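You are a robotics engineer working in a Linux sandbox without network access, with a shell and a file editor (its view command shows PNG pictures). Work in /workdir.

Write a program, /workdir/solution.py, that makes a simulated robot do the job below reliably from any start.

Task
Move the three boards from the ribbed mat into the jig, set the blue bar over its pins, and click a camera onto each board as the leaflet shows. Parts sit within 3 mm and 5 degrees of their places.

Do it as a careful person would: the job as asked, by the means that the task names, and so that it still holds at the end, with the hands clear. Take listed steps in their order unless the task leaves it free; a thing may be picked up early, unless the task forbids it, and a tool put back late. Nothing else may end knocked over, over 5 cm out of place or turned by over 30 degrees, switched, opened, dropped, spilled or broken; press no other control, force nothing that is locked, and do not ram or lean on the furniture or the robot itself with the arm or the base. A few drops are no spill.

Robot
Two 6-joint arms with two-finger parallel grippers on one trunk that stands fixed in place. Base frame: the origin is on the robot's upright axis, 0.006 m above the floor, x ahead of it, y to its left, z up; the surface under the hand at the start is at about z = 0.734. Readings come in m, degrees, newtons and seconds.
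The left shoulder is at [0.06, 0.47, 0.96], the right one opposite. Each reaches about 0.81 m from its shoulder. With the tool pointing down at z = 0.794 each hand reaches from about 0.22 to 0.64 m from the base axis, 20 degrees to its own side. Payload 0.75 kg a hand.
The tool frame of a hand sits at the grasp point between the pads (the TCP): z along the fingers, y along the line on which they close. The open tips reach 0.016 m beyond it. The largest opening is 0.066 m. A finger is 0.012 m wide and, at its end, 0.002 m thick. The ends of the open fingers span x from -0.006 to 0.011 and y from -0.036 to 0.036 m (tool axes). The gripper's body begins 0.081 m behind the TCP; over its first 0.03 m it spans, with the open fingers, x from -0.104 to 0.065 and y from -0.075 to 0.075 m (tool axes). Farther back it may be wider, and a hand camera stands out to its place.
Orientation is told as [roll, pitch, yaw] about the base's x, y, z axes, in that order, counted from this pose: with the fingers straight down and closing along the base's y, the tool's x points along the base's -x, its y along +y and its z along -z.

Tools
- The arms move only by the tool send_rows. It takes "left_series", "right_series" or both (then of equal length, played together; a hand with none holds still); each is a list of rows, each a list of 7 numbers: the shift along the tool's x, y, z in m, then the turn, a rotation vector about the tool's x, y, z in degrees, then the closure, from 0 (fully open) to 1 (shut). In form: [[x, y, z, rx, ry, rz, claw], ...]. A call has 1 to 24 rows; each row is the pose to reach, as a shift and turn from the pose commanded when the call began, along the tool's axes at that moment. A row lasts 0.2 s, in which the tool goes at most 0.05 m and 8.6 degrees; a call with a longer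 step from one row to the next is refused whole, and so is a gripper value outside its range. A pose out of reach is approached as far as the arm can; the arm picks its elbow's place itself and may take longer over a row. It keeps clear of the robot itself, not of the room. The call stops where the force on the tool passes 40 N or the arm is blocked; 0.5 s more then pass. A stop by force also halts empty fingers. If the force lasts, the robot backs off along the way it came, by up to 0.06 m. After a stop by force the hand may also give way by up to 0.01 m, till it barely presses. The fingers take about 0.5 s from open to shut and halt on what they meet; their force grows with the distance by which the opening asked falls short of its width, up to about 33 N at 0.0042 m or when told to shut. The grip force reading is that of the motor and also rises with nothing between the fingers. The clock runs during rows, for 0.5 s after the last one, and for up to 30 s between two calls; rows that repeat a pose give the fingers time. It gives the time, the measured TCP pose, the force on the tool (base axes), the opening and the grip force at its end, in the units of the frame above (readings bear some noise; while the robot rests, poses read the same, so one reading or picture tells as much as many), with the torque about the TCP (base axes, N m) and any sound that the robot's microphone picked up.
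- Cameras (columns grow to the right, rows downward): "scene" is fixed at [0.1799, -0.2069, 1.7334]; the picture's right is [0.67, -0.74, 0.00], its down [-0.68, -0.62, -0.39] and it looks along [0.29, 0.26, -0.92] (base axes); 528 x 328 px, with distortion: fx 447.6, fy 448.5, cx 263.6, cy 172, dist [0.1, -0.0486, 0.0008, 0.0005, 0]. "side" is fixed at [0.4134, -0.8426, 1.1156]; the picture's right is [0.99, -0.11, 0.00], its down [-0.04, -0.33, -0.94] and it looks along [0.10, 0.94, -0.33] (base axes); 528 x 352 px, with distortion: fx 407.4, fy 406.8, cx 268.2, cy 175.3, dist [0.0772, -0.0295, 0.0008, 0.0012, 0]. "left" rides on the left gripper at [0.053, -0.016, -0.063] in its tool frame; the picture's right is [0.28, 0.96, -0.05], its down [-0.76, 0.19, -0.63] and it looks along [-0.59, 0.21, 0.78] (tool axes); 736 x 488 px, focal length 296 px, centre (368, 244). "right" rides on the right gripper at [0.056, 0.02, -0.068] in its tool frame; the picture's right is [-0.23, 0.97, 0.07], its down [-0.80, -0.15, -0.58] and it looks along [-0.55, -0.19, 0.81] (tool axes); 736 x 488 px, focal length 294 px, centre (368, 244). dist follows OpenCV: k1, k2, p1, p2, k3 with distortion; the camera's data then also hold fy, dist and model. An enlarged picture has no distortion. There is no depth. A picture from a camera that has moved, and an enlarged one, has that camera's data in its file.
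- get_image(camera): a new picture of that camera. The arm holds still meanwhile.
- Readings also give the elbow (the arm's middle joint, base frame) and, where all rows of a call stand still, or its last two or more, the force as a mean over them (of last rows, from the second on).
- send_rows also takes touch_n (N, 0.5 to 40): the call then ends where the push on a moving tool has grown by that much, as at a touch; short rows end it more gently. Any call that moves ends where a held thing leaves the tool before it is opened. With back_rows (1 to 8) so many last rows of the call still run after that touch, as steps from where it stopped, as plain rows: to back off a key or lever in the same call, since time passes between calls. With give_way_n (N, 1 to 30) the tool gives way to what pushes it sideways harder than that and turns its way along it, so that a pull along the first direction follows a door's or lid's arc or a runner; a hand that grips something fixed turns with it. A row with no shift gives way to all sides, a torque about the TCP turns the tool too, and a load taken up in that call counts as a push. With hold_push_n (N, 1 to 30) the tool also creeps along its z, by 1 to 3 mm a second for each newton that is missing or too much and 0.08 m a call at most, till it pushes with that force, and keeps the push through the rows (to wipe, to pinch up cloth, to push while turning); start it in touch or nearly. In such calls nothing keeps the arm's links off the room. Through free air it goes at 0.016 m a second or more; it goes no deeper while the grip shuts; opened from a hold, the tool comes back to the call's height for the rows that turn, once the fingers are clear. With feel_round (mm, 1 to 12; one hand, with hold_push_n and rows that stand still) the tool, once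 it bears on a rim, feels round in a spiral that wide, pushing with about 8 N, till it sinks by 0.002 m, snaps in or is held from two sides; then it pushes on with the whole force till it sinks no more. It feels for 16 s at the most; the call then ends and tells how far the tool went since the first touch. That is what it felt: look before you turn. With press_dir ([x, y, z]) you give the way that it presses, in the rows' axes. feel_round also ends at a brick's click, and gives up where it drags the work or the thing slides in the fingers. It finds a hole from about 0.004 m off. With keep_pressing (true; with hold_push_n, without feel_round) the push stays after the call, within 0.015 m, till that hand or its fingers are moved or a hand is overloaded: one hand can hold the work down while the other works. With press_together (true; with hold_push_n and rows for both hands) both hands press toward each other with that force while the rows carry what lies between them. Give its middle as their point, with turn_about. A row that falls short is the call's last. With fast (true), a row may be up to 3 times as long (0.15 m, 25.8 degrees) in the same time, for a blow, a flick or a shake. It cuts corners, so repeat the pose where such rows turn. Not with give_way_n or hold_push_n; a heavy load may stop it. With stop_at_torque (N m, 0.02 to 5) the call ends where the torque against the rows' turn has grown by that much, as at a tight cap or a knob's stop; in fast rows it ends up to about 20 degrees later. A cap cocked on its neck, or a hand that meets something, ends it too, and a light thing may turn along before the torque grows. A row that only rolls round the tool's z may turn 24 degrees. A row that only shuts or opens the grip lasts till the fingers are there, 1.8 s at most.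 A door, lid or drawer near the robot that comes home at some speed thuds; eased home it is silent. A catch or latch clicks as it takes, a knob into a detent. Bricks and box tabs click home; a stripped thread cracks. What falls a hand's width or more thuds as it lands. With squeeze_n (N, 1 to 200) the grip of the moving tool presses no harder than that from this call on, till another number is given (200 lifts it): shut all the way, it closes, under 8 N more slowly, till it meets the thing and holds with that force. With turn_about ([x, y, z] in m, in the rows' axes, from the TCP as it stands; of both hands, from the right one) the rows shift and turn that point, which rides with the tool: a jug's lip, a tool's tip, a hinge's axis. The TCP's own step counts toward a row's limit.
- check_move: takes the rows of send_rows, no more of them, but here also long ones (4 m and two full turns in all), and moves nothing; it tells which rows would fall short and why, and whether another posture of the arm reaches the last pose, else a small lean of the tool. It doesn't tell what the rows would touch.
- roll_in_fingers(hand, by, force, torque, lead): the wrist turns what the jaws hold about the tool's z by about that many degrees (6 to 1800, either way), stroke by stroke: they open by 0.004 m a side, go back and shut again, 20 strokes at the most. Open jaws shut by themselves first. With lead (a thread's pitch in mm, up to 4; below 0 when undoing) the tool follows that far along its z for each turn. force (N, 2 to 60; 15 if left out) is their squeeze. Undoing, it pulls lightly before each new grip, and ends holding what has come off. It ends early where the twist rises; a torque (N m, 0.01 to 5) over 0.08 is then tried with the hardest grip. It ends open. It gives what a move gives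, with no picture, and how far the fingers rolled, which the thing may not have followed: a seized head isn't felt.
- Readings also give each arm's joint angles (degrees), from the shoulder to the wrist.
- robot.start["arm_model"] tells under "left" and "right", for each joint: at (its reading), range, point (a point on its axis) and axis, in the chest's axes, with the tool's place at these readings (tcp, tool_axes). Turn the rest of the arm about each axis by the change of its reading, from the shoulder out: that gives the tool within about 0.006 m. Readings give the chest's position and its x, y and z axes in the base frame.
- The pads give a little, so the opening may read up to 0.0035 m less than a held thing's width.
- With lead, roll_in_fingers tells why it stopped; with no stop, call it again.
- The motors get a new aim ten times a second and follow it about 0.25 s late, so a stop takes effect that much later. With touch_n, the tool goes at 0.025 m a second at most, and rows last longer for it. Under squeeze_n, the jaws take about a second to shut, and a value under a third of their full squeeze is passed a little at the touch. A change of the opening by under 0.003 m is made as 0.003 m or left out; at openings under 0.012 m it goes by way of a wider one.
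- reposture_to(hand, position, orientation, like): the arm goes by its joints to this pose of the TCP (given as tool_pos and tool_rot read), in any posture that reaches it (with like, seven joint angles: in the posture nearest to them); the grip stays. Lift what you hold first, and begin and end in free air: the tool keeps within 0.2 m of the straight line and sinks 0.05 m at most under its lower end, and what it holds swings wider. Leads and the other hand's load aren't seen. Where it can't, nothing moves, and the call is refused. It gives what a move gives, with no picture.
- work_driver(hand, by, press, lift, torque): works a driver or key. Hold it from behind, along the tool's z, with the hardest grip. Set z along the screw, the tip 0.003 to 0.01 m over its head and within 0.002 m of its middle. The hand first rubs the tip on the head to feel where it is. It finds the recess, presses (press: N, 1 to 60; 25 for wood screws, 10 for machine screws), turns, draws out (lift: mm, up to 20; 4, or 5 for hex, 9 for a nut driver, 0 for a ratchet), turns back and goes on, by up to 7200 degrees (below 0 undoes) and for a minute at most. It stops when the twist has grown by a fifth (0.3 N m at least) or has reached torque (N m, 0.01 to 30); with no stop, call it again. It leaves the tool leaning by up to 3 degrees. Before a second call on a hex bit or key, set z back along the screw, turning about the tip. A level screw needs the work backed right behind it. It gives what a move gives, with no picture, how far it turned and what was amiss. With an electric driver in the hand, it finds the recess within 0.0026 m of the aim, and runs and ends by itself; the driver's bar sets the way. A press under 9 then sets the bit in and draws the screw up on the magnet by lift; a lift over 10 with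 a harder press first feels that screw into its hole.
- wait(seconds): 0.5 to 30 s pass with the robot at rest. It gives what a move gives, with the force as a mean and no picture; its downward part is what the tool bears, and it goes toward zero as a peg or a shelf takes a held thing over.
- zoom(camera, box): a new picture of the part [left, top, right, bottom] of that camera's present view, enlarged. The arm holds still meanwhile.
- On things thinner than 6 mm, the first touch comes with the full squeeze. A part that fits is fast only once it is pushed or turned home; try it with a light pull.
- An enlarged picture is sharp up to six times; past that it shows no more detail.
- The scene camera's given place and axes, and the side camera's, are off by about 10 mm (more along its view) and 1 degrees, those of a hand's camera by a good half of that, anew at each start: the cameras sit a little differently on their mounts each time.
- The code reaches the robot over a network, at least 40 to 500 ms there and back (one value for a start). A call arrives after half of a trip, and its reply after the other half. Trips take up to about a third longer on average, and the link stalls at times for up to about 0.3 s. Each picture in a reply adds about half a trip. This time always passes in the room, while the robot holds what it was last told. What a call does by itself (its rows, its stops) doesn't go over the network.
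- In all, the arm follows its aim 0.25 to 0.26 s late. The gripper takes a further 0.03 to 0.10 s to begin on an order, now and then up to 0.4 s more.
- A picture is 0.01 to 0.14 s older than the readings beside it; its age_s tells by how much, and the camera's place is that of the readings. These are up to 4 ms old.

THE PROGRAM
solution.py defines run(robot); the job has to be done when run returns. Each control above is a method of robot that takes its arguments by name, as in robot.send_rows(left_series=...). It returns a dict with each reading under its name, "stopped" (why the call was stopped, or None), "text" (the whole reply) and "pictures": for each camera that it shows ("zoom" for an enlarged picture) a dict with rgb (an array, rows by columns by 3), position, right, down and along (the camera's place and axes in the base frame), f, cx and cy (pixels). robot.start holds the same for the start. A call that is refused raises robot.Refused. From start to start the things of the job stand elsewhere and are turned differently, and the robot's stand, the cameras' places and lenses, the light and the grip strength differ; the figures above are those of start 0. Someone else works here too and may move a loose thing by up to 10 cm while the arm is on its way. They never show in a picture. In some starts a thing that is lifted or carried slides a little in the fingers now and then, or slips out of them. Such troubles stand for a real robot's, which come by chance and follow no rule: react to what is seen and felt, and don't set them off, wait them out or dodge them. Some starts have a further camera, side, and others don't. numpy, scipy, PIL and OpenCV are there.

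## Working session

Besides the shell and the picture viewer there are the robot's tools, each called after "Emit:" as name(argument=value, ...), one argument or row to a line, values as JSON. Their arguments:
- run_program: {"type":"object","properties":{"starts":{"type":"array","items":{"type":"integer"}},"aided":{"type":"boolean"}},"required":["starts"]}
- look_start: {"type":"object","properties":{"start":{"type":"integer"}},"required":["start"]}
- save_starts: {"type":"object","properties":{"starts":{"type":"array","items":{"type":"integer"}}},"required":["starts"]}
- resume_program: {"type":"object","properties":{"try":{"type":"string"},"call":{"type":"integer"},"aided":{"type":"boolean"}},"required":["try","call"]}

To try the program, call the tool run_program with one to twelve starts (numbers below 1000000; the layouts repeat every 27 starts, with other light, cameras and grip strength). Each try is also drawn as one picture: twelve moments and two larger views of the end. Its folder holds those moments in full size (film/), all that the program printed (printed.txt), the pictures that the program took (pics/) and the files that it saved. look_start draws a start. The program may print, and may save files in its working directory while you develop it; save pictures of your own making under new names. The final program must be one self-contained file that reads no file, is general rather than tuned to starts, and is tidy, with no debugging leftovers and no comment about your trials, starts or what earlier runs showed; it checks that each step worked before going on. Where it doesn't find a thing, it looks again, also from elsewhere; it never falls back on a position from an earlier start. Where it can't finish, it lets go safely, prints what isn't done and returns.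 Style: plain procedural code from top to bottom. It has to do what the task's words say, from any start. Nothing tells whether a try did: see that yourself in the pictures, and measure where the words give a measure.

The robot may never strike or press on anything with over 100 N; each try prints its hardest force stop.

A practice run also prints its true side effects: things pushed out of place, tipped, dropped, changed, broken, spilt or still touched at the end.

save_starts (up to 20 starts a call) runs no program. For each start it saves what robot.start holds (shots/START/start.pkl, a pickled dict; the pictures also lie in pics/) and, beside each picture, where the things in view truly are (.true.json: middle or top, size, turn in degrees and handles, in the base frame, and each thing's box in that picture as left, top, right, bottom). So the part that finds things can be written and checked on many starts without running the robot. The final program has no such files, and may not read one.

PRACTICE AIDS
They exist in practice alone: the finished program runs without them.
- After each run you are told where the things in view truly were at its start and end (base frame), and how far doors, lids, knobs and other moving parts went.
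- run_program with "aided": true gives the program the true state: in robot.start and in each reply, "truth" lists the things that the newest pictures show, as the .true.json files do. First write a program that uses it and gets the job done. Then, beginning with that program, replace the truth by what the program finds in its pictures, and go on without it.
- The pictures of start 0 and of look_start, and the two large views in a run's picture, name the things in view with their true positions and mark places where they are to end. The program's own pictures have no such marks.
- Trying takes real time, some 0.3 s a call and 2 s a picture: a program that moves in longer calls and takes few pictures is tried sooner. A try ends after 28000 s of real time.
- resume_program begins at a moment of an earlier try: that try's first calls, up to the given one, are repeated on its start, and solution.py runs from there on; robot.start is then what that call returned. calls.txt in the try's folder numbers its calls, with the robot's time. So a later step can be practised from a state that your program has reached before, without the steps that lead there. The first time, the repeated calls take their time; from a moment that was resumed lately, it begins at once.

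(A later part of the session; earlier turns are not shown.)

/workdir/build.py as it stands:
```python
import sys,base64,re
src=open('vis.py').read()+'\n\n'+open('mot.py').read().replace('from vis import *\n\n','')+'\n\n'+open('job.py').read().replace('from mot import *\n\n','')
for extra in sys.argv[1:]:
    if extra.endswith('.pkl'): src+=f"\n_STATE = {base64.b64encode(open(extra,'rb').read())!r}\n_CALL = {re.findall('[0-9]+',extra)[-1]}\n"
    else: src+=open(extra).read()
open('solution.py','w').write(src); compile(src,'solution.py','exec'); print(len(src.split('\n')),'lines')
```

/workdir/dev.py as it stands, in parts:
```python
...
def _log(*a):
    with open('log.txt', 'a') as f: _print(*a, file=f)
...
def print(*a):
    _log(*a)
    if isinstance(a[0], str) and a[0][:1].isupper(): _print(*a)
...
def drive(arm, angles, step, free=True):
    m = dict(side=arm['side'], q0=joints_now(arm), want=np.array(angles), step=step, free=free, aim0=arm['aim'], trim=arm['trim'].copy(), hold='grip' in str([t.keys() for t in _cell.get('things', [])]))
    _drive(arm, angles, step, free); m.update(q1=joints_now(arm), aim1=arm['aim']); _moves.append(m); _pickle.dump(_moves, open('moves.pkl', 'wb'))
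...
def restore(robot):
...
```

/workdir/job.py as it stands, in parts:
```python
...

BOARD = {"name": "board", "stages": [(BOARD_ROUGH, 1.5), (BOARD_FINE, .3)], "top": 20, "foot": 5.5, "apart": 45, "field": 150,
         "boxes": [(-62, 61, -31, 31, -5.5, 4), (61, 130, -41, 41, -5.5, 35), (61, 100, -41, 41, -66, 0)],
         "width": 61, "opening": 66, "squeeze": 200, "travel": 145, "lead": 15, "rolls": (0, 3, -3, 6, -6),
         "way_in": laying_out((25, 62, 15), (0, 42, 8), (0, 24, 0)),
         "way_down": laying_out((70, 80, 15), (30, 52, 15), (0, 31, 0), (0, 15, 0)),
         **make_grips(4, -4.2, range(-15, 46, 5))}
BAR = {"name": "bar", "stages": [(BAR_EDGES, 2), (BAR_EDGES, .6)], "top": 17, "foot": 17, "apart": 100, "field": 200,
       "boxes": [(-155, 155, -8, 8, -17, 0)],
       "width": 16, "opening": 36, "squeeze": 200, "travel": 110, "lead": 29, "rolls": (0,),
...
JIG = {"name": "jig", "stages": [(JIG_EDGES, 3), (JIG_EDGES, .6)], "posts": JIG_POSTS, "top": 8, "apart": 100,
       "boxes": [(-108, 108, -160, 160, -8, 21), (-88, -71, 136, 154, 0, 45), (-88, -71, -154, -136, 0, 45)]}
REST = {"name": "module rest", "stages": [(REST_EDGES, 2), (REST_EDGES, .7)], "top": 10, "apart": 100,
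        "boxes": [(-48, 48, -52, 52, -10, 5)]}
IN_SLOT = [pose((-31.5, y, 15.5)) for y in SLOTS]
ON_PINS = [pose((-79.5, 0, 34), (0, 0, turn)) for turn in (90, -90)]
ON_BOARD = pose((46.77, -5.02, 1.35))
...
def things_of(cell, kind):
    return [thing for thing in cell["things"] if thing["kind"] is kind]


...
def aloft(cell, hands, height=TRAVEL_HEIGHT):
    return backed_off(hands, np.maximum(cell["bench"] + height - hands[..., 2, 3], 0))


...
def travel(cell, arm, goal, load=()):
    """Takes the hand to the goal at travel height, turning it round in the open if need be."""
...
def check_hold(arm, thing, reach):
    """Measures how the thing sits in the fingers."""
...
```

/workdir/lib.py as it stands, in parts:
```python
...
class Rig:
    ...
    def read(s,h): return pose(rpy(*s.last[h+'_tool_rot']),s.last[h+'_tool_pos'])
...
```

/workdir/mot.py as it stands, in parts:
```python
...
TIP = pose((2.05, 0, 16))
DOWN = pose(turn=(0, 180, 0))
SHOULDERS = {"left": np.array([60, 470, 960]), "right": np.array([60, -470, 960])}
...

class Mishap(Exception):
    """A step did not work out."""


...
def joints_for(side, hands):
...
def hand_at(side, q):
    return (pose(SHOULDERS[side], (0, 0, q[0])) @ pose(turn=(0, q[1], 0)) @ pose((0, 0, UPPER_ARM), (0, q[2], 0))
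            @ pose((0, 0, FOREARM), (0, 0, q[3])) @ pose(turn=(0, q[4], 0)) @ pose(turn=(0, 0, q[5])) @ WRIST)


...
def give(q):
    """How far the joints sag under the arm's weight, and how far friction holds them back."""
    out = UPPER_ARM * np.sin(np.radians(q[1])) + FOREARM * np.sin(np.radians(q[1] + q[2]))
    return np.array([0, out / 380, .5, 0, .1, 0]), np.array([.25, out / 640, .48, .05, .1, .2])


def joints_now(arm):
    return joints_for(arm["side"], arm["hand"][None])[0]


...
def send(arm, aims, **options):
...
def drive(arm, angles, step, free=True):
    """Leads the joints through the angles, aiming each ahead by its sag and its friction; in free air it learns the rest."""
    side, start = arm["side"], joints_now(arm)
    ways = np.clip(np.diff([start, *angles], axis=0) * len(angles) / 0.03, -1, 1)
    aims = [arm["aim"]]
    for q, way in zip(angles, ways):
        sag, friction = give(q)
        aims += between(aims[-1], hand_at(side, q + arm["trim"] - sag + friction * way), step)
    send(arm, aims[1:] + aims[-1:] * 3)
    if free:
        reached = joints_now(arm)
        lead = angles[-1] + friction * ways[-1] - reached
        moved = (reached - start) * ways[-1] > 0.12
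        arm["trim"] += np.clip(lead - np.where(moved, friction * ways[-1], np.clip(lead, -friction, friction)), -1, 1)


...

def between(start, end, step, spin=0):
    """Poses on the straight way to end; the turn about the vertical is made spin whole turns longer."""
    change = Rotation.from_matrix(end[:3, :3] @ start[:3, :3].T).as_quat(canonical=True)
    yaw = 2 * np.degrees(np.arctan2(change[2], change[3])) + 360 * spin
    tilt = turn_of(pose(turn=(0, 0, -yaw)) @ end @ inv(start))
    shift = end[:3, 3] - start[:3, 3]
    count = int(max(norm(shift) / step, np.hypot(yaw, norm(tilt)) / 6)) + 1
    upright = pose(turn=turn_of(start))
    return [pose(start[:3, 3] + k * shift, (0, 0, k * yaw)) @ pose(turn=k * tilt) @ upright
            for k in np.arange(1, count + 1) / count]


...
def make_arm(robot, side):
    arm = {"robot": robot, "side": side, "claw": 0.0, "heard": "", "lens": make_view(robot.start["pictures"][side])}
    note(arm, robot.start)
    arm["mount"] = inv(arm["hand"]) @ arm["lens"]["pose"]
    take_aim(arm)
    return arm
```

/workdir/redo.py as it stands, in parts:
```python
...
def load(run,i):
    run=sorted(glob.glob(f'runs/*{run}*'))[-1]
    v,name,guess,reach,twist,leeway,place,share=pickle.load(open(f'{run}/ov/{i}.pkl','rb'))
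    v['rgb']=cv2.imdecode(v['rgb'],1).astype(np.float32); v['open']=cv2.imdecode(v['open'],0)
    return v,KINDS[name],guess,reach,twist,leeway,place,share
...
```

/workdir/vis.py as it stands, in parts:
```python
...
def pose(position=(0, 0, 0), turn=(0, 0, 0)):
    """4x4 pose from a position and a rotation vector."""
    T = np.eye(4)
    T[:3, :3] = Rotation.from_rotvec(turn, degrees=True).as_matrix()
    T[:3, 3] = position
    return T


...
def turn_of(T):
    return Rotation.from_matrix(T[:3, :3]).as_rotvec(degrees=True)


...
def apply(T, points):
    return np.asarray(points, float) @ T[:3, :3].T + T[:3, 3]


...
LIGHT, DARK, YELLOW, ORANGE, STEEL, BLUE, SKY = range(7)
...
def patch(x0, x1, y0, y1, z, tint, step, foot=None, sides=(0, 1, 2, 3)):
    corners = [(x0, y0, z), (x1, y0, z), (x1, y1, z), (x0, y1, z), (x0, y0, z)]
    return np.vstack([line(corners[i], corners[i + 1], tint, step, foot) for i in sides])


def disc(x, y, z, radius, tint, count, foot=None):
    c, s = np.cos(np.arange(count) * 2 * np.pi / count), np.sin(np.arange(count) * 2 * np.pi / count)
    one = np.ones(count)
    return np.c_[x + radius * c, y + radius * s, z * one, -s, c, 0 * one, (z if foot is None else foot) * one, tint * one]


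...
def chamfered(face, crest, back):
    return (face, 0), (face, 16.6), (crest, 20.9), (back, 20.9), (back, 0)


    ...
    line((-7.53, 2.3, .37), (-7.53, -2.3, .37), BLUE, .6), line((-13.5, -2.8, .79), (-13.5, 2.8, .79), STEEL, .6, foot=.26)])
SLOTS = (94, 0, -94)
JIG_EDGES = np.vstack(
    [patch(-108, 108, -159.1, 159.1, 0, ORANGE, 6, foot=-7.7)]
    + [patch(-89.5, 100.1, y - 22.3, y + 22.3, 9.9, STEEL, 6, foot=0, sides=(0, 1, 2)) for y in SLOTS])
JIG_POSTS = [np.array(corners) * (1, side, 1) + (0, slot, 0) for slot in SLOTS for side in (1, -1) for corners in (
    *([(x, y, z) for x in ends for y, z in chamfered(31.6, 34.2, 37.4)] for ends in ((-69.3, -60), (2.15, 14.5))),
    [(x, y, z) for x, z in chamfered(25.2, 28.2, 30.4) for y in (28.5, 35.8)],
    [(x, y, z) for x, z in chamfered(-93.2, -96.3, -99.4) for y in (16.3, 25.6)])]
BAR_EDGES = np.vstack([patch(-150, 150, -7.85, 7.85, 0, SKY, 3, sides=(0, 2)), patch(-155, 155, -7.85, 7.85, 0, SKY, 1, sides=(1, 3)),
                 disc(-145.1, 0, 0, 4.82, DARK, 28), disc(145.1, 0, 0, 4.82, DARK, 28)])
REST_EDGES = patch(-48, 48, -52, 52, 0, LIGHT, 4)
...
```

```bash
cd /workdir && python - <<'E'
s=open('vis.py').read()
for a,b in [("SLOTS = (94, 0, -94)","SLOTS = (92, 0, -92)"),("patch(-108, 108, -159.1, 159.1, 0, ORANGE, 6, foot=-7.7)","patch(-105.7, 105.7, -155.7, 155.7, 0, ORANGE, 6, foot=-7.6)"),
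 ("patch(-89.5, 100.1, y - 22.3, y + 22.3, 9.9,","patch(-87.6, 98, y - 21.8, y + 21.8, 9.7,"),("(face, 16.6), (crest, 20.9), (back, 20.9)","(face, 16.2), (crest, 20.5), (back, 20.5)"),
 ("chamfered(31.6, 34.2, 37.4)] for ends in ((-69.3, -60), (2.15, 14.5))","chamfered(30.9, 33.5, 36.6)] for ends in ((-67.8, -58.7), (2.1, 14.2))"),
 ("chamfered(25.2, 28.2, 30.4) for y in (28.5, 35.8)","chamfered(24.7, 27.6, 29.8) for y in (27.9, 35)"),("chamfered(-93.2, -96.3, -99.4) for y in (16.3, 25.6)","chamfered(-91.2, -94.3, -97.3) for y in (16, 25.1)"),
 ("patch(-150, 150, -7.85, 7.85,","patch(-148, 148, -7.7, 7.7,"),("patch(-155, 155, -7.85, 7.85,","patch(-151.8, 151.8, -7.7, 7.7,"),("disc(-145.1, 0, 0, 4.82, DARK, 28), disc(145.1, 0, 0, 4.82,","disc(-142, 0, 0, 4.72, DARK, 28), disc(142, 0, 0, 4.72,")]:
    assert a in s,a; s=s.replace(a,b)
open('vis.py','w').write(s)
s=open('job.py').read()
for a,b in [("pose((-31.5, y, 15.5))","pose((-30, y, 16))"),("pose((-79.5, 0, 34)","pose((-77.8, 0, 34)"),('"foot": 5.5','"foot": 6.3'),("(-155, 155, -8, 8, -17, 0)","(-152, 152, -8, 8, -17, 0)"),
 ("[(-108, 108, -160, 160, -8, 21), (-88, -71, 136, 154, 0, 45), (-88, -71, -154, -136, 0, 45)]","[(-106, 106, -156, 156, -8, 21), (-86, -70, 134, 150, 0, 44), (-86, -70, -150, -134, 0, 44)]")]:
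    assert a in s,a; s=s.replace(a,b)
open('job.py','w').write(s)
E
grep -A14 "#26 " runs/022_start0/log.txt | cut -c1-130
cat > mv.py <<'E'
import sys,pickle,glob
from mot import *
np.set_printoptions(suppress=True,precision=2,linewidth=200,sign=' ',floatmode='fixed')
M=pickle.load(open(sorted(glob.glob(f'runs/*{sys.argv[1]}*'))[-1]+'/moves.pkl','rb'))
for i,m in list(enumerate(M))[int(sys.argv[2]):int(sys.argv[3])]:
    a0,a1=joints_for(m['side'],np.array([m['aim0'],m['aim1']]))
    if m['step']==1: print(i,'want',m['want'][-1]-m['q0'],'miss',m['q1']-m['want'][-1],'daim',a1-a0,'lag',a1-m['q1'])
    else: print(i,m['side'],m['step'],m['q1'],'lastway',np.sign(m['want'][-1]-m['want'][-2]),'miss',m['q1']-m['want'][-1],'lag',a1-m['q1'],'trim',m['trim'])
E
python mv.py 022_ 0 12
```

```text
  #26 c136 board pick r30 q0.85 d[-9.5  3.3 -5.9] [2.2 0.9 3.7]
  #27 c138 board pick r8 q0.92 d[ 1.8 -2.8  0.7] [ 0.5  0.  -0.1]
  #28 c140 board pick r4 q0.92 d[ 0.6 -0.7  0.2] [ 0.1 -0.1  0. ]
    nudge c141 [ 0.7  0.6 -5.9] miss [1.2 0.6 0.9] spare [54.] F[-0.7, -0.6, 1.7] w66.0
  #29 c142 board pick r2 q0.92 d[-0.2 -1.   0.2] [-0.1 -0.  -0. ]
    nudge c143 [-0.2 -0.5 -8.7] miss [-0.9 -0.4 -0.7] spare [51.8] F[-0.3, -0.8, 1.6] w66.0
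    nudge c144 [0.9 0.4 0.7] miss [-0.7 -1.3 -1.7] spare [51.6] F[-0.9, -1.4, 0.8] w66.0
    nudge c145 [0.7 1.3 1.7] miss [-0.   1.   0.1] spare [51.6] F[0.4, 1.0, -1.7] w66.0
    !! 147 [] stopped in row 8 (right hand): the held thing left the tool; the commanded pose is now the measured one
Trying again, as the right arm was stopped: stopped in row 8 (right hand): the held thing left the tool; the commanded pose is now
  #30 c155 board discover<survey r7.5 q0.88 d[-0.3 -0.2 -1.2] [0.5 0.8 0.1]
board [240.6  21.3 740.9] cost 1.5 right [ 0.3  0.  -0.9] True [0. 0. 0.]
  #31 c159 board pick r30 q0.85 d[-7.7 -6.9  0.3] [1.  0.3 4.4]
  #32 c161 board pick r8 q0.92 d[ 1.8 -3.   1. ] [ 0.4  0.1 -0. ]
  #33 c163 board pick r4 q0.92 d[ 0.1 -0.8 -0.1] [-0.  -0.1 -0.1]
0 right 45 [  51.14   57.94   48.19  -34.99   43.22 -120.51] lastway [-1.00  1.00 -1.00  1.00 -1.00 -1.00] miss [ 0.07 -0.21  0.06  0.34 -0.03  0.23] lag [-0.41 -0.65 -1.15 -0.10 -0.54 -0.49] trim [-0.09 -0.28 -0.11  0.19 -0.37 -0.06]
1 right 12 [  49.03   71.12   42.26  -47.80   36.41 -108.99] lastway [-1.00  1.00 -1.00 -1.00 -1.00  1.00] miss [-0.14  0.08 -0.31  0.58 -0.45 -0.72] lag [-0.27 -0.75 -0.83 -0.68 -0.09  0.63] trim [-0.16 -0.07 -0.17 -0.05 -0.34 -0.29]
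2 right 12 [  48.16   73.54   34.26  -25.42   48.40 -128.05] lastway [-1.00  1.00 -1.00  1.00  1.00 -1.00] miss [ 0.04 -0.18  0.36 -0.11  0.12  0.31] lag [-0.31 -0.58 -1.20 -0.47 -0.01 -0.08] trim [-0.02 -0.15  0.15 -0.63  0.11  0.43]
3 want [ 0.00  0.52  0.00  2.05 -0.74 -1.92] miss [ 0.03  0.17  0.01 -0.51  0.08  0.22] daim [ 0.25  0.52  0.48  2.05 -0.94 -1.92] lag [-0.08 -0.75 -0.73  0.05 -0.29 -0.30]
4 want [ 0.00  0.03  0.00  0.32 -0.20 -0.13] miss [ 0.01  0.01 -0.06  0.41  0.20 -0.44] daim [ 0.03  0.03  0.01  0.32 -0.20 -0.13] lag [-0.06 -0.76 -0.66 -0.36 -0.49  0.14]
5 want [ 0.00  0.03  0.00 -0.50 -0.29  0.49] miss [-0.04 -0.03  0.11 -0.06 -0.46  0.29] daim [ 0.01  0.04 -0.06 -0.60 -0.29  0.89] lag [-0.02 -0.72 -0.83 -0.40 -0.03  0.25]
6 want [ 0.00  0.03  0.00  0.13  0.35 -0.39] miss [ 0.02  0.30 -0.27 -0.13  0.39 -0.08] daim [-0.04  0.03  0.11  0.23  0.55 -0.79] lag [-0.07 -1.02 -0.45 -0.17 -0.22 -0.08]
7 want [ 0.00  1.27  0.00 -0.43 -1.69  1.02] miss [ 0.04 -0.44 -0.18 -0.15  0.11  0.17] daim [ 0.02  1.27 -0.27 -0.53 -1.89  1.42] lag [-0.10 -0.58 -0.54 -0.12 -0.52  0.15]
8 want [ 0.00  0.30  0.00 -0.14 -0.31  0.20] miss [ 0.04 -0.18 -0.16 -0.03  0.34  0.02] daim [ 0.04 -0.14 -0.18 -0.29 -0.20  0.37] lag [-0.10 -0.84 -0.56 -0.25 -0.75  0.30]
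9 right 12 [  48.21   72.02   33.57  -23.37   48.81 -130.32] lastway [ 0.00 -1.00 -1.00  1.00  1.00 -1.00] miss [-0.04 -0.44 -0.39  0.22  0.04 -0.28] lag [-0.01 -2.39 -0.81 -0.39 -0.26  0.20] trim [-0.06 -0.40 -0.22 -0.22 -0.22  0.12]
10 right 12 [  48.18   67.92   34.40  -22.55   52.17 -131.84] lastway [ 1.00 -1.00  1.00  1.00  1.00 -1.00] miss [-0.21  0.06  0.56 -0.32 -0.29  0.21] lag [ 0.40 -2.44 -0.41 -0.07  0.03  0.15] trim [-0.06  0.04  0.17 -0.44 -0.26  0.40]
11 right 45 [-10.80  -7.41 115.90  -0.11  70.98 -11.06] lastway [-1.00 -1.00  1.00  1.00  1.00  1.00] miss [ 0.19 -0.45 -0.09 -0.11  0.01 -0.07] lag [-0.29 -0.60 -0.32  0.04  0.02  0.47] trim [ 0.15 -0.02 -0.39 -0.12  0.03  0.19]
```

```bash
cd /workdir && cat > x.py <<'E'


def _run(robot):
    arms = {s: make_arm(robot, s) for s in SHOULDERS}
    a = arms['right']; rng = np.random.default_rng(0); out = []
    goal = pose((560, -150, 900), (0, -30, 0)) @ pose(turn=(0, 0, 180)) @ DOWN
    cell = {'bench': 740, 'fixed': []}
    travel(cell, a, goal)
    for rep in range(2):
      for step, rows in ((.02, 8), (.1, 1), (.1, 16), (.3, 1), (.3, 6), (.6, 1), (.6, 4), (.95, 1), (.95, 4), (1.5, 1), (3, 1)):
        for mode in ('wrist', 'roll'):
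          for i in range(6):
            q = joints_for('right', a['aim'][None])[0]
            d = np.zeros(6); s = 1 if (i // 3 + rep) % 2 else -1
            if mode == 'wrist': d[4] = s * step / 215.7 * 57.3
            else: d[5] = s * step / 215.7 * 57.3
            aims = [hand_at('right', q + d * (k + 1)) for k in range(rows)]
            send(a, aims + aims[-1:] * 3)
            out.append((step, rows, mode, s, joints_for('right', a['aim'][None])[0], joints_now(a), a['aim'], a['hand'], a['reply']['right_contact_force'], a['reply']['right_moment']))
    _pickle.dump(out, open('out.pkl', 'wb'))
E
python build.py dev.py x.py
```

```text
985 lines
```

Emit:
run_program(
  starts=[0],
)

```text
start 0: the program ran to its end; ended at 579 s after 268 calls; force stops 0; side effects: none; picture: runs/023_start0/film.png
truly, at the start (base frame, m): terminal board middle [0.418, 0.369, 0.754], turned 130.0 degrees; terminal board middle [0.481, 0.261, 0.754], turned -63.0 degrees; terminal board middle [0.5, 0.171, 0.754], turned -72.0 degrees; hold-down bar middle [0.375, -0.146, 0.743], turned 93.0 degrees; scanner camera module middle [0.503, -0.333, 0.752], turned -68.0 degrees; scanner camera module middle [0.519, -0.378, 0.752], turned -57.0 degrees; scanner camera module middle [0.551, -0.315, 0.752], turned -69.0 degrees; scanner camera module middle [0.567, -0.36, 0.752], turned 95.0 degrees; first receipt printer middle [0.343, 0.309, 0.759], turned to -12.9 degrees (shut 0.0, open 40.0); module rest middle [0.535, -0.344, 0.742], turned -70.0 degrees; ribbed foam mat middle [0.49, 0.283, 0.741], turned -63.0 degrees; third receipt printer middle [0.59, 0.2, 0.766], turned to 0.0 degrees (shut 0.0, open 40.0); second receipt printer middle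 [0.566, 0.302, 0.766], turned to 0.0 degrees (shut 0.0, open 40.0)
truly, at the end (base frame, m): terminal board middle [0.418, 0.369, 0.754], turned 130.0 degrees; terminal board middle [0.481, 0.261, 0.754], turned -63.0 degrees; terminal board middle [0.5, 0.171, 0.754], turned -72.0 degrees; hold-down bar middle [0.375, -0.146, 0.743], turned 93.0 degrees; scanner camera module middle [0.503, -0.333, 0.752], turned -68.0 degrees; scanner camera module middle [0.519, -0.378, 0.752], turned -57.0 degrees; scanner camera module middle [0.551, -0.315, 0.752], turned -69.0 degrees; scanner camera module middle [0.567, -0.36, 0.752], turned 95.0 degrees; module rest middle [0.535, -0.344, 0.742], turned -70.0 degrees; first receipt printer middle [0.343, 0.309, 0.759], turned to -12.9 degrees (shut 0.0, open 40.0); camera leaflet middle [0.837, -0.063, 0.867], turned -77.0 degrees; ribbed foam mat middle [0.49, 0.283, 0.741], turned -63.0 degrees; third receipt printer middle [0.59, 0.2, 0.766], turned to 0.0 degrees (shut 0.0, open 40.0); second receipt printer middle [0.566, 0.302, 0.766], turned to 0.0 degrees (shut 0.0, open 40.0)
truly, parts that move: first receipt printer turns from 0 (shut) to 40 (open) degrees: -12.9 at the start, -12.9 to -12.9 on the way, -12.9 at the end; third receipt printer turns from 0 (shut) to 40 (open) degrees: 0 at the start, 0 to 0 on the way, 0 at the end; second receipt printer turns from 0 (shut) to 40 (open) degrees: 0 at the start, 0 to 0 on the way, 0 at the end
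real 210 cpu 1
```

```bash
cd /workdir && python - <<'E'
import pickle,glob,numpy as np
np.set_printoptions(suppress=True,precision=2,linewidth=200,sign=' ',floatmode='fixed')
O=pickle.load(open(sorted(glob.glob('runs/*/out.pkl'))[-1],'rb'))
for k in range(0,len(O)//2,6):
    o=O[k:k+6]; L=np.array([x[4]-x[5] for x in o])
    print(f"{o[0][0]:4} {o[0][1]:2} {o[0][2]:5}",'q3',L[:,3],'q4',L[:,4],'q1',L[:,1])
E
```

```text
0.02  8 wrist q3 [ 0.05  0.05  0.05  0.05  0.05  0.05] q4 [-0.30 -0.35 -0.39 -0.35 -0.32 -0.27] q1 [-1.97 -1.97 -1.97 -1.97 -1.96 -1.96]
0.02  8 roll  q3 [ 0.05  0.05  0.05  0.05  0.05  0.05] q4 [-0.27 -0.27 -0.27 -0.27 -0.27 -0.27] q1 [-1.96 -1.96 -1.96 -1.96 -1.96 -1.96]
 0.1  1 wrist q3 [ 0.05  0.05  0.05  0.05  0.05  0.05] q4 [-0.30 -0.33 -0.35 -0.33 -0.30 -0.27] q1 [-1.96 -1.96 -1.96 -1.96 -1.96 -1.96]
 0.1  1 roll  q3 [ 0.05  0.05  0.05  0.05  0.05  0.05] q4 [-0.27 -0.27 -0.27 -0.27 -0.27 -0.27] q1 [-1.96 -1.96 -1.96 -1.96 -1.96 -1.96]
 0.1 16 wrist q3 [ 0.18 -0.12 -0.03 -0.02 -0.40 -0.02] q4 [-0.14 -0.34  0.06  0.56  0.30  0.07] q1 [-1.96 -1.91 -1.83 -1.74 -1.81 -1.76]
 0.1 16 roll  q3 [-0.02 -0.11 -0.10 -0.34 -0.16 -0.13] q4 [-0.37 -0.28 -0.21 -0.04 -0.26 -0.00] q1 [-1.76 -1.74 -1.77 -1.74 -1.77 -1.78]
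 0.3  1 wrist q3 [-0.13 -0.13 -0.13 -0.13 -0.13 -0.10] q4 [-0.08 -0.16 -0.24 -0.16 -0.08  0.19] q1 [-1.78 -1.78 -1.78 -1.78 -1.78 -1.72]
 0.3  1 roll  q3 [-0.10 -0.10 -0.10 -0.10 -0.10 -0.10] q4 [ 0.19  0.19  0.19  0.19  0.19  0.19] q1 [-1.72 -1.72 -1.72 -1.72 -1.72 -1.72]
 0.3  6 wrist q3 [-0.17 -0.34 -0.13 -0.33  0.01 -0.18] q4 [ 0.15 -0.02  0.06  0.10 -0.07  0.01] q1 [-1.70 -1.73 -1.77 -1.73 -1.75 -1.73]
 0.3  6 roll  q3 [-0.04  0.06  0.07 -0.18 -0.18 -0.26] q4 [-0.27  0.02 -0.36 -0.23  0.20  0.04] q1 [-1.75 -1.73 -1.77 -1.74 -1.72 -1.76]
 0.6  1 wrist q3 [-0.26 -0.33 -0.33 -0.37 -0.37 -0.18] q4 [-0.12 -0.02 -0.18  0.02  0.18 -0.22] q1 [-1.76 -1.73 -1.73 -1.73 -1.73 -1.76]
 0.6  1 roll  q3 [-0.18 -0.18 -0.08 -0.08  0.04  0.01] q4 [-0.22 -0.22 -0.13 -0.13 -0.02 -0.19] q1 [-1.76 -1.76 -1.73 -1.73 -1.69 -1.72]
 0.6  4 wrist q3 [-0.10 -0.25  0.03 -0.04 -0.27 -0.12] q4 [-0.27 -0.42 -0.15  0.16  0.21  0.41] q1 [-1.73 -1.76 -1.77 -1.72 -1.74 -1.75]
 0.6  4 roll  q3 [-0.34 -0.21 -0.27 -0.27 -0.24 -0.25] q4 [-0.20  0.05 -0.08 -0.08 -0.25  0.20] q1 [-1.75 -1.70 -1.72 -1.72 -1.73 -1.76]
0.95  1 wrist q3 [-0.25 -0.25 -0.25 -0.25 -0.09 -0.03] q4 [-0.05 -0.00 -0.26 -0.01 -0.48  0.03] q1 [-1.76 -1.74 -1.75 -1.75 -1.76 -1.72]
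0.95  1 roll  q3 [-0.03  0.01  0.01  0.01  0.01 -0.03] q4 [ 0.03 -0.03 -0.03 -0.03 -0.03  0.03] q1 [-1.72 -1.75 -1.75 -1.75 -1.75 -1.72]
0.95  4 wrist q3 [-0.19 -0.23 -0.28  0.07  0.07 -0.14] q4 [-0.51 -0.55 -0.01  0.13  0.38 -0.16] q1 [-1.76 -1.76 -1.72 -1.74 -1.75 -1.80]
0.95  4 roll  q3 [-0.12 -0.11 -0.15 -0.09  0.01  0.01] q4 [-0.09 -0.13 -0.25 -0.27  0.13 -0.11] q1 [-1.73 -1.77 -1.81 -1.80 -1.74 -1.78]
 1.5  1 wrist q3 [-0.09 -0.06 -0.25 -0.25 -0.27 -0.04] q4 [-0.27 -0.06 -0.42 -0.02 -0.04  0.02] q1 [-1.78 -1.77 -1.74 -1.74 -1.69 -1.70]
 1.5  1 roll  q3 [-0.04  0.01 -0.03 -0.33  0.17  0.08] q4 [ 0.02 -0.03  0.03  0.06  0.17 -0.01] q1 [-1.70 -1.73 -1.70 -1.76 -1.69 -1.77]
   3  1 wrist q3 [ 0.08 -0.10 -0.37  0.02 -0.26 -0.08] q4 [-0.12 -0.16 -0.54 -0.29  0.16  0.05] q1 [-1.72 -1.72 -1.75 -1.75 -1.70 -1.72]
   3  1 roll  q3 [-0.12 -0.18 -0.15 -0.16 -0.20 -0.24] q4 [ 0.11 -0.00  0.12  0.09 -0.09  0.00] q1 [-1.70 -1.71 -1.72 -1.74 -1.76 -1.72]
```

```bash
cd /workdir && python - <<'E'
import pickle,glob,numpy as np
from mot import *
np.set_printoptions(suppress=True,precision=2,linewidth=200,sign=' ',floatmode='fixed')
O=pickle.load(open(sorted(glob.glob('runs/*/out.pkl'))[-1],'rb'))
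for k in range(0,len(O),6):
    o=O[k:k+6]
    if o[0][2]=='roll' and o[0][0]*o[0][1]>1.4:
        P=np.array([x[7][:3,3] for x in o]); Z=np.degrees([x[7][:3,2] for x in o]); print(o[0][:2],'pos sd',P.std(0),'axis sd',Z.std(0))
for k in range(0,len(O)//2,6):
    o=O[k-1:k+6]
    if k and o[1][2]=='wrist':
        P=np.array([x[7][:3,3] for x in o]); print(o[1][:2],'step',norm(np.diff(P,axis=0),axis=1))
E
sed -i "s/a\['reply'\]\['right_moment'\]))/a['reply']['right_moment'], a['reply']['right_joint angles'], a['reply']['right_elbow']))/; s/for rep in range(2)/for rep in range(1)/; s/for step, rows in .*/for step, rows in ((.95, 4), (10, 3), (30, 1)):/" x.py; python build.py dev.py x.py
```

```text
(0.1, 16) pos sd [ 0.32  0.50  0.23] axis sd [ 0.07  0.14  0.04]
(0.3, 6) pos sd [ 0.30  0.84  0.26] axis sd [ 0.09  0.20  0.05]
(0.6, 4) pos sd [ 0.36  0.41  0.19] axis sd [ 0.09  0.11  0.05]
(0.95, 4) pos sd [ 0.26  0.16  0.15] axis sd [ 0.08  0.07  0.05]
(1.5, 1) pos sd [ 0.29  0.30  0.16] axis sd [ 0.08  0.08  0.05]
(3, 1) pos sd [ 0.12  0.26  0.10] axis sd [ 0.05  0.04  0.03]
(0.1, 16) pos sd [ 0.31  0.35  0.17] axis sd [ 0.09  0.09  0.05]
(0.3, 6) pos sd [ 0.31  0.42  0.13] axis sd [ 0.09  0.13  0.05]
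(0.6, 4) pos sd [ 0.55  0.55  0.28] axis sd [ 0.13  0.18  0.07]
(0.95, 4) pos sd [ 0.36  0.39  0.21] axis sd [ 0.09  0.14  0.05]
(1.5, 1) pos sd [ 0.18  0.19  0.22] axis sd [ 0.07  0.04  0.04]
(3, 1) pos sd [ 0.32  0.39  0.17] axis sd [ 0.06  0.07  0.04]
(0.1, 1) step [ 0.00  0.00  0.00  0.00  0.00  0.00]
(0.1, 16) step [ 1.85  0.60  3.18  1.33  2.32  2.84]
(0.3, 1) step [ 0.00  0.00  0.00  0.00  0.00  0.21]
(0.3, 6) step [ 1.39  2.20  2.48  1.87  2.41  1.95]
(0.6, 1) step [ 0.00  0.56  0.00  0.15  0.00  1.84]
(0.6, 4) step [ 2.26  2.00  4.08  1.82  2.22  1.57]
(0.95, 1) step [ 0.00  1.22  0.10  0.00  2.35  1.01]
(0.95, 4) step [ 2.04  3.88  5.08  2.99  2.95  5.78]
(1.5, 1) step [ 1.11  2.23  0.25  0.00  1.80  1.68]
(3, 1) step [ 2.16  3.14  1.78  2.19  1.73  3.54]
985 lines
```

Emit:
run_program(
  starts=[0],
)

```text
start 0: the program ran to its end; ended at 79 s after 40 calls; force stops 0; side effects: none; picture: runs/024_start0/film.png
truly, at the start (base frame, m): terminal board middle [0.418, 0.369, 0.754], turned 130.0 degrees; terminal board middle [0.481, 0.261, 0.754], turned -63.0 degrees; terminal board middle [0.5, 0.171, 0.754], turned -72.0 degrees; hold-down bar middle [0.375, -0.146, 0.743], turned 93.0 degrees; scanner camera module middle [0.503, -0.333, 0.752], turned -68.0 degrees; scanner camera module middle [0.519, -0.378, 0.752], turned -57.0 degrees; scanner camera module middle [0.551, -0.315, 0.752], turned -69.0 degrees; scanner camera module middle [0.567, -0.36, 0.752], turned 95.0 degrees; first receipt printer middle [0.343, 0.309, 0.759], turned to -12.9 degrees (shut 0.0, open 40.0); module rest middle [0.535, -0.344, 0.742], turned -70.0 degrees; ribbed foam mat middle [0.49, 0.283, 0.741], turned -63.0 degrees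; third receipt printer middle [0.59, 0.2, 0.766], turned to 0.0 degrees (shut 0.0, open 40.0); second receipt printer middle [0.566, 0.302, 0.766], turned to 0.0 degrees (shut 0.0, open 40.0)
truly, at the end (base frame, m): terminal board middle [0.418, 0.369, 0.754], turned 130.0 degrees; terminal board middle [0.481, 0.261, 0.754], turned -63.0 degrees; terminal board middle [0.5, 0.171, 0.754], turned -72.0 degrees; hold-down bar middle [0.375, -0.146, 0.743], turned 93.0 degrees; scanner camera module middle [0.503, -0.333, 0.752], turned -68.0 degrees; scanner camera module middle [0.519, -0.378, 0.752], turned -57.0 degrees; scanner camera module middle [0.551, -0.315, 0.752], turned -69.0 degrees; scanner camera module middle [0.567, -0.36, 0.752], turned 95.0 degrees; module rest middle [0.535, -0.344, 0.742], turned -70.0 degrees; first receipt printer middle [0.343, 0.309, 0.759], turned to -12.9 degrees (shut 0.0, open 40.0); camera leaflet middle [0.837, -0.063, 0.867], turned -77.0 degrees; ribbed foam mat middle [0.49, 0.283, 0.741], turned -63.0 degrees; third receipt printer middle [0.59, 0.2, 0.766], turned to 0.0 degrees (shut 0.0, open 40.0); second receipt printer middle [0.566, 0.302, 0.766], turned to 0.0 degrees (shut 0.0, open 40.0); carton of sim holders middle [0.929, -0.374, 0.872], turned -98.0 degrees
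truly, parts that move: first receipt printer turns from 0 (shut) to 40 (open) degrees: -12.9 at the start, -12.9 to -12.9 on the way, -12.9 at the end; third receipt printer turns from 0 (shut) to 40 (open) degrees: 0 at the start, 0 to 0 on the way, 0 at the end; second receipt printer turns from 0 (shut) to 40 (open) degrees: 0 at the start, 0 to 0 on the way, 0 at the end
real 29 cpu 0
```

```bash
cd /workdir && python - <<'E'
import pickle,glob,numpy as np
from mot import *
np.set_printoptions(suppress=True,precision=2,linewidth=200,sign=' ',floatmode='fixed')
O=pickle.load(open(sorted(glob.glob('runs/*/out.pkl'))[-1],'rb'))
for x in O:
  if x[2]=='roll' or x[0]<1: print(x[0],x[2],x[7][:3,3],x[5],list(x[10]),np.array(x[11])*1000)
E
```

```text
0.95 wrist [ 560.44 -147.92  900.72] [  39.35   45.37   61.88  -23.76   50.55 -129.12] [39.3, 34.1, 0.0, 73.2, -23.8, 50.4, -129.1] [ 228.00 -332.00 1174.90]
0.95 wrist [ 563.02 -144.41  902.67] [  39.29   45.27   61.98  -23.64   49.16 -129.26] [39.3, 34.0, 0.0, 73.3, -23.7, 49.1, -129.2] [ 228.00 -332.00 1174.90]
0.95 wrist [ 564.52 -142.56  903.66] [  39.27   45.24   62.05  -23.69   48.38 -129.33] [39.3, 34.0, 0.0, 73.3, -23.8, 48.4, -129.2] [ 228.00 -332.00 1174.90]
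0.95 wrist [ 562.94 -144.20  902.08] [  39.32   45.27   62.15  -23.77   48.92 -129.19] [39.3, 34.0, 0.0, 73.5, -23.8, 48.8, -129.2] [ 228.00 -332.00 1174.90]
0.95 wrist [ 561.53 -147.30  900.99] [  39.28   45.26   62.18  -23.87   49.79 -129.23] [39.3, 34.0, 0.0, 73.5, -24.0, 49.7, -129.1] [ 228.00 -332.00 1174.90]
0.95 wrist [ 558.31 -150.66  899.12] [  39.29   45.26   62.16  -23.60   51.13 -129.21] [39.3, 34.0, 0.0, 73.5, -23.7, 51.0, -129.2] [ 228.00 -332.00 1174.90]
0.95 roll [ 558.43 -150.31  899.13] [  39.31   45.25   62.20  -23.68   51.01 -130.08] [39.3, 34.0, 0.0, 73.5, -23.6, 50.9, -130.2] [ 228.00 -333.00 1174.90]
0.95 roll [ 557.89 -150.90  898.80] [  39.29   45.23   62.24  -23.59   51.19 -131.38] [39.3, 34.0, 0.0, 73.5, -23.6, 51.2, -131.4] [ 228.00 -333.00 1174.90]
0.95 roll [ 557.99 -150.97  898.91] [  39.28   45.22   62.24  -23.61   51.18 -132.41] [39.3, 34.0, 0.0, 73.5, -23.7, 51.2, -132.4] [ 228.00 -333.00 1174.90]
0.95 roll [ 558.31 -150.89  899.02] [  39.28   45.24   62.21  -23.68   51.13 -131.50] [39.3, 34.0, 0.0, 73.5, -23.7, 51.1, -131.5] [ 228.00 -333.00 1174.90]
0.95 roll [ 558.31 -150.93  899.12] [  39.28   45.24   62.19  -23.65   51.16 -130.49] [39.3, 34.0, 0.0, 73.5, -23.7, 51.1, -130.5] [ 228.00 -333.00 1174.90]
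0.95 roll [ 558.63 -150.77  899.23] [  39.29   45.27   62.15  -23.74   51.11 -129.38] [39.3, 34.0, 0.0, 73.5, -23.8, 51.0, -129.4] [ 228.00 -333.00 1174.90]
10 roll [ 557.77 -151.15  898.69] [  39.31   45.25   62.22  -23.70   51.33 -136.87] [39.3, 34.0, 0.0, 73.6, -23.7, 51.2, -136.9] [ 228.00 -333.00 1175.00]
10 roll [ 557.50 -150.30  898.45] [  39.30   45.24   62.25  -23.49   51.21 -145.39] [39.3, 34.0, 0.0, 73.5, -23.5, 51.1, -145.4] [ 228.00 -333.00 1175.00]
10 roll [ 557.64 -150.80  898.62] [  39.30   45.22   62.29  -23.73   51.28 -152.80] [39.3, 34.0, 0.0, 73.6, -23.7, 51.2, -152.8] [ 228.00 -333.00 1175.00]
10 roll [ 558.12 -149.96  898.57] [  39.27   45.26   62.23  -23.49   51.02 -145.74] [39.3, 34.0, 0.0, 73.6, -23.6, 50.9, -145.7] [ 228.00 -333.00 1175.00]
10 roll [ 558.42 -150.47  898.83] [  39.31   45.25   62.27  -23.80   51.00 -137.38] [39.3, 34.0, 0.0, 73.6, -23.8, 50.9, -137.5] [ 228.00 -333.00 1175.00]
10 roll [ 559.08 -151.26  899.17] [  39.26   45.20   62.36  -23.98   50.84 -129.38] [39.3, 34.0, 0.0, 73.6, -24.0, 50.9, -129.4] [ 228.00 -332.80 1175.90]
30 roll [ 557.87 -151.12  898.99] [  39.29   45.22   62.22  -23.65   51.30 -137.19] [39.3, 33.9, 0.0, 73.6, -23.7, 51.2, -137.2] [ 228.00 -333.00 1175.90]
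30 roll [ 558.37 -151.16  899.20] [  39.29   45.18   62.33  -23.93   51.13 -144.81] [39.3, 33.9, 0.0, 73.6, -23.9, 51.0, -144.9] [ 228.00 -333.00 1175.90]
30 roll [ 557.87 -151.30  898.84] [  39.27   45.12   62.45  -23.88   51.12 -152.78] [39.3, 33.9, 0.0, 73.6, -23.9, 51.2, -152.9] [ 228.00 -333.00 1175.90]
30 roll [ 557.84 -151.44  898.88] [  39.27   45.12   62.46  -23.84   51.12 -145.49] [39.3, 33.9, 0.0, 73.6, -23.9, 51.2, -145.5] [ 228.00 -333.00 1175.90]
30 roll [ 558.20 -151.28  899.01] [  39.24   45.15   62.38  -23.68   51.04 -137.52] [39.3, 33.9, 0.0, 73.6, -23.8, 51.1, -137.4] [ 228.00 -333.00 1175.90]
30 roll [ 558.45 -151.90  899.25] [  39.28   45.13   62.44  -24.01   51.03 -129.27] [39.3, 33.9, 0.0, 73.6, -24.0, 51.1, -129.3] [ 228.00 -333.00 1175.90]
```

```bash
cd /workdir
python - <<'E'
import pickle,glob,numpy as np
from mot import *
np.set_printoptions(suppress=True,precision=2,linewidth=200,sign=' ',floatmode='fixed')
M=sum([pickle.load(open(f,'rb')) for f in sorted(glob.glob('runs/0[12]*/moves.pkl'))],[])
print(len(M))
for side in ('left','right'):
 for kind in (1,12,45):
  ms=[m for m in M if m['free'] and m['step']==kind and m['side']==side]
  lag=np.array([joints_for(m['side'],m['aim1'][None])[0]-m['q1']+give(m['q1'])[0] for m in ms])
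  way=np.array([(m['q1']-m['q0']) if kind==1 else (m['want'][-1]-m['want'][max(0,len(m['want'])-4)])/3 for m in ms])
  print(side,kind,len(ms),end=': ')
  for j in range(6):
    p,n=lag[way[:,j]>.15,j],lag[way[:,j]<-.15,j]
    f=lambda a:f"{np.median(a):+.2f}~{a.std():.2f}" if len(a)>2 else '    -     '
    print(f"j{j} {f(p)} {f(n)}",end=' | ')
  print()
# stiffness
O=sum([pickle.load(open(f,'rb')) for f in sorted(glob.glob('runs/*/out.pkl'))[-2:]],[])
T=[];L=[]
for x in O:
    q=x[5]; h=hand_at('right',q)@inv(TIP); J=[]
    for e in np.eye(6):
        h2=hand_at('right',q+.01*e)@inv(TIP); J.append(np.r_[(h2-h)[:3,3]/1000/np.radians(.01),turn_of(h2@inv(h))/.01])
    T.append(np.array(J)@np.r_[x[8],x[9]]); L.append(np.radians(x[4]-x[5]))
T,L=np.array(T),np.array(L)
print(T.mean(0),T.std(0),np.degrees(L.mean(0)),[np.polyfit(L[:,j],T[:,j],1).round(2) for j in range(6)])
E
```

```text
224
left 1 17: j0     -          -      | j1 +0.70~0.27 -0.38~0.04 | j2     -          -      | j3 -0.02~0.21 +0.01~0.09 | j4     -      -0.03~0.12 | j5 +0.35~0.33 +0.02~0.33 | 
left 12 29: j0     -          -      | j1 +0.83~0.23 -0.56~0.22 | j2 +0.56~0.19 -0.36~0.32 | j3 +0.24~0.24 -0.09~0.26 | j4 -0.19~0.32 -0.07~0.31 | j5 +0.91~0.30 -0.11~0.25 | 
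left 45 28: j0 +0.53~0.26 -0.23~0.27 | j1 +0.73~0.18 +0.59~0.47 | j2 +0.11~0.12 -0.38~0.23 | j3 +0.12~0.19 -0.02~0.12 | j4 -0.02~0.38 +0.04~0.26 | j5 +0.49~0.22 -0.32~0.21 | 
right 1 33: j0     -          -      | j1 +0.77~0.09     -      | j2     -          -      | j3 +0.05~0.30 +0.08~0.29 | j4 +0.09~0.11 -0.04~0.18 | j5 +0.04~0.25 -0.03~0.33 | 
right 12 54: j0 +0.30~0.06 -0.29~0.05 | j1 +0.79~0.11 -0.91~0.27 | j2 +0.21~0.17 -0.49~0.27 | j3 +0.19~0.28 -0.36~0.40 | j4 +0.15~0.30 -0.00~0.17 | j5 +0.24~0.27 -0.30~0.24 | 
right 45 44: j0 +0.21~0.07 -0.32~0.13 | j1 +0.80~0.21 -0.04~0.40 | j2 +0.31~0.15 -0.65~0.30 | j3 +0.04~0.14 -0.12~0.21 | j4 +0.27~0.26 -0.08~0.20 | j5 +0.38~0.22 -0.28~62.74 | 
[ 0.20  0.37 -0.17  0.03 -0.26 -0.00] [ 0.31  0.32  0.47  0.09  0.28  0.04] [-0.18 -1.75 -0.56 -0.13 -0.06  0.01] [array([-76.86,  -0.04]), array([-11.43,   0.02]), array([-39.21,  -0.56]), array([-1.02,  0.03]), array([-33.81,  -0.30]), array([-4.32, -0.00])]
```

```bash
cd /workdir && python - <<'E'
s=open('mot.py').read()
s=s.replace("np.array([.25, out / 640, .48, .05, .1, .2])","np.array([.27, out / 640, .45, .03, .05, .15])")
s=s.replace('arm["trim"] += np.clip(lead','arm["trim"] += 0.3 * np.clip(lead')
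s=s.replace('''def between(''','''def bear_down(arm, force, point=(0, 0, 0)):
    """Aims the soft joints so far past where they stand that this point of the hand presses straight down with the force."""
    q = joints_now(arm)
    heights = np.array([apply(hand_at(arm["side"], angles), point)[2] for angles in (q, *(q + np.eye(6)))])
    levers = (heights[0] - heights[1:]) / np.radians(1) / 1000
    drive(arm, [q + np.degrees(force * levers / STIFFNESS)], 4, free=False)


def between(''')
s=s.replace('''

class Mishap''','''
STIFFNESS = np.array([43, 265, 227, 78, 37, 10])


class Mishap''').replace("@ TIP\n\nSTIFFNESS","@ TIP\nSTIFFNESS")
open('mot.py','w').write(s)
E
cat > x.py <<'E'


def _run(robot):
    cell = restore(robot); arm = cell['arms']['right']
    thing = next(t for t in cell['things'] if 'grip' in t)
    jig = things_of(cell, JIG)[0]
    robot.wait(seconds=10); check_hold(arm, thing, 5)
    start = arm['hand']; goal = aloft(cell, jig['place'] @ IN_SLOT[0] @ BOARD['way_in'][0] @ thing['grip'], 145)
    route = between(start, goal, 30)
    for k in range(0, len(route), 4):
        drive(arm, joints_for('right', np.array(route[k:k + 4])), 45); check_hold(arm, thing, 5); _log(joints_now(arm), arm['reply']['right_grasp_force'], arm['width'])
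    for g in (start, goal, start, goal):
        travel(cell, arm, g); check_hold(arm, thing, 5); _log(joints_now(arm), len(_moves[-1]['want']))
E
python build.py dev.py runs/021_start0/state69.pkl x.py
```

```text
990 lines
```

Emit:
resume_program(
  try="021_start0",
  call=69,
)

```text
start 0: the program ran to its end; ended at 201 s after 25 calls; force stops 0; side effects: cam board a is still touched; picture: runs/025_start0/film.png
truly, at the start (base frame, m): terminal board middle [0.418, 0.369, 0.754], turned 130.0 degrees; terminal board middle [0.481, 0.261, 0.754], turned -63.0 degrees; terminal board middle [0.5, 0.171, 0.754], turned -72.0 degrees; hold-down bar middle [0.375, -0.146, 0.743], turned 93.0 degrees; scanner camera module middle [0.503, -0.333, 0.752], turned -68.0 degrees; scanner camera module middle [0.519, -0.378, 0.752], turned -57.0 degrees; scanner camera module middle [0.551, -0.315, 0.752], turned -69.0 degrees; scanner camera module middle [0.567, -0.36, 0.752], turned 95.0 degrees; first receipt printer middle [0.343, 0.309, 0.759], turned to -12.9 degrees (shut 0.0, open 40.0); module rest middle [0.535, -0.344, 0.742], turned -70.0 degrees; ribbed foam mat middle [0.49, 0.283, 0.741], turned -63.0 degrees; third receipt printer middle [0.59, 0.2, 0.766], turned to 0.0 degrees (shut 0.0, open 40.0); second receipt printer middle [0.566, 0.302, 0.766], turned to 0.0 degrees (shut 0.0, open 40.0)
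truly, at the end (base frame, m): terminal board middle [0.403, 0.05, 0.862], turned -37.0 degrees; terminal board middle [0.481, 0.261, 0.754], turned -63.0 degrees; terminal board middle [0.5, 0.171, 0.754], turned -72.0 degrees; hold-down bar middle [0.375, -0.146, 0.743], turned 93.0 degrees; scanner camera module middle [0.503, -0.333, 0.752], turned -68.0 degrees; scanner camera module middle [0.519, -0.378, 0.752], turned -57.0 degrees; scanner camera module middle [0.551, -0.315, 0.752], turned -69.0 degrees; scanner camera module middle [0.567, -0.36, 0.752], turned 95.0 degrees; first receipt printer middle [0.45, 0.112, 0.835], turned to -85.0 degrees (shut 0.0, open 40.0); third receipt printer middle [0.59, 0.2, 0.766], turned to 0.0 degrees (shut 0.0, open 40.0); ribbed foam mat middle [0.49, 0.283, 0.741], turned -63.0 degrees; second receipt printer middle [0.566, 0.302, 0.766], turned to 0.0 degrees (shut 0.0, open 40.0); carton of foam pads middle [0.716, 0.436, 0.872], turned -120.0 degrees; module rest middle [0.535, -0.344, 0.742], turned -70.0 degrees; camera leaflet middle [0.837, -0.063, 0.867], turned -77.0 degrees; carton of dome sheets middle [0.717, 0.44, 0.817], turned -115.0 degrees
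truly, parts that move: first receipt printer turns from 0 (shut) to 40 (open) degrees: -12.9 at the start, -85 to -12.9 on the way, -85 at the end; third receipt printer turns from 0 (shut) to 40 (open) degrees: 0 at the start, 0 to 0 on the way, 0 at the end; second receipt printer turns from 0 (shut) to 40 (open) degrees: 0 at the start, 0 to 0 on the way, 0 at the end
real 41 cpu 3
```

```bash
cd /workdir && cat $(ls -d runs/* | tail -1)/log.txt | cut -c1-150
```

```text
  #1 c72 board check_hold r5 q0.96 d[ 0. -0.  0.] [-0.   0.1 -0. ]
  #2 c74 board check_hold r5 q0.94 d[-0.  0. -0.] [-0.  0. -0.]
[ 55.6  38.2  80.2  26.7  33.8 136.6] 33.1 60.0
  #3 c76 board check_hold r5 q0.95 d[-0. -0. -0.] [ 0.  0. -0.]
[ 53.3  40.5  77.5   8.2  25.8 169.4] 33.0 60.0
  #4 c78 board check_hold r5 q0.95 d[-0.  0. -0.] [-0.  0. -0.]
[ 52.8  41.4  76.3   4.7  25.3 174.6] 33.3 60.0
  #5 c80 board check_hold r5 q0.95 d[ 0. -0.  0.] [-0.  0. -0.]
[ 52.4  42.   75.2   4.5  25.7 174.7] 33.3 60.0
  #6 c82 board check_hold r5 q0.58 d[ 0.2 -0.  -0.7] [-0.3 -4.5 -0.1]
[ 49.9  20.7 102.3  33.4  70.4  70.6] 9
  #7 c86 board check_hold r5 q0.95 d[-0.3  0.1  0.4] [-0.1 -0.6 -0.2]
[  52.5   39.9   79.4   -4.4   22.9 -173.9] 40
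  #8 c90 board check_hold r5 q0.93 d[-0. -0. -0.] [ 0.   0.1 -0. ]
[ 39.   38.   81.5 -21.7  82.9 -28.6] 52
  #9 c94 board check_hold r5 q0.95 d[ 0.  0. -0.] [-0.   6.5 -0.2]
[  56.    49.5   64.    -1.3   34.3 -174.7] 20
```

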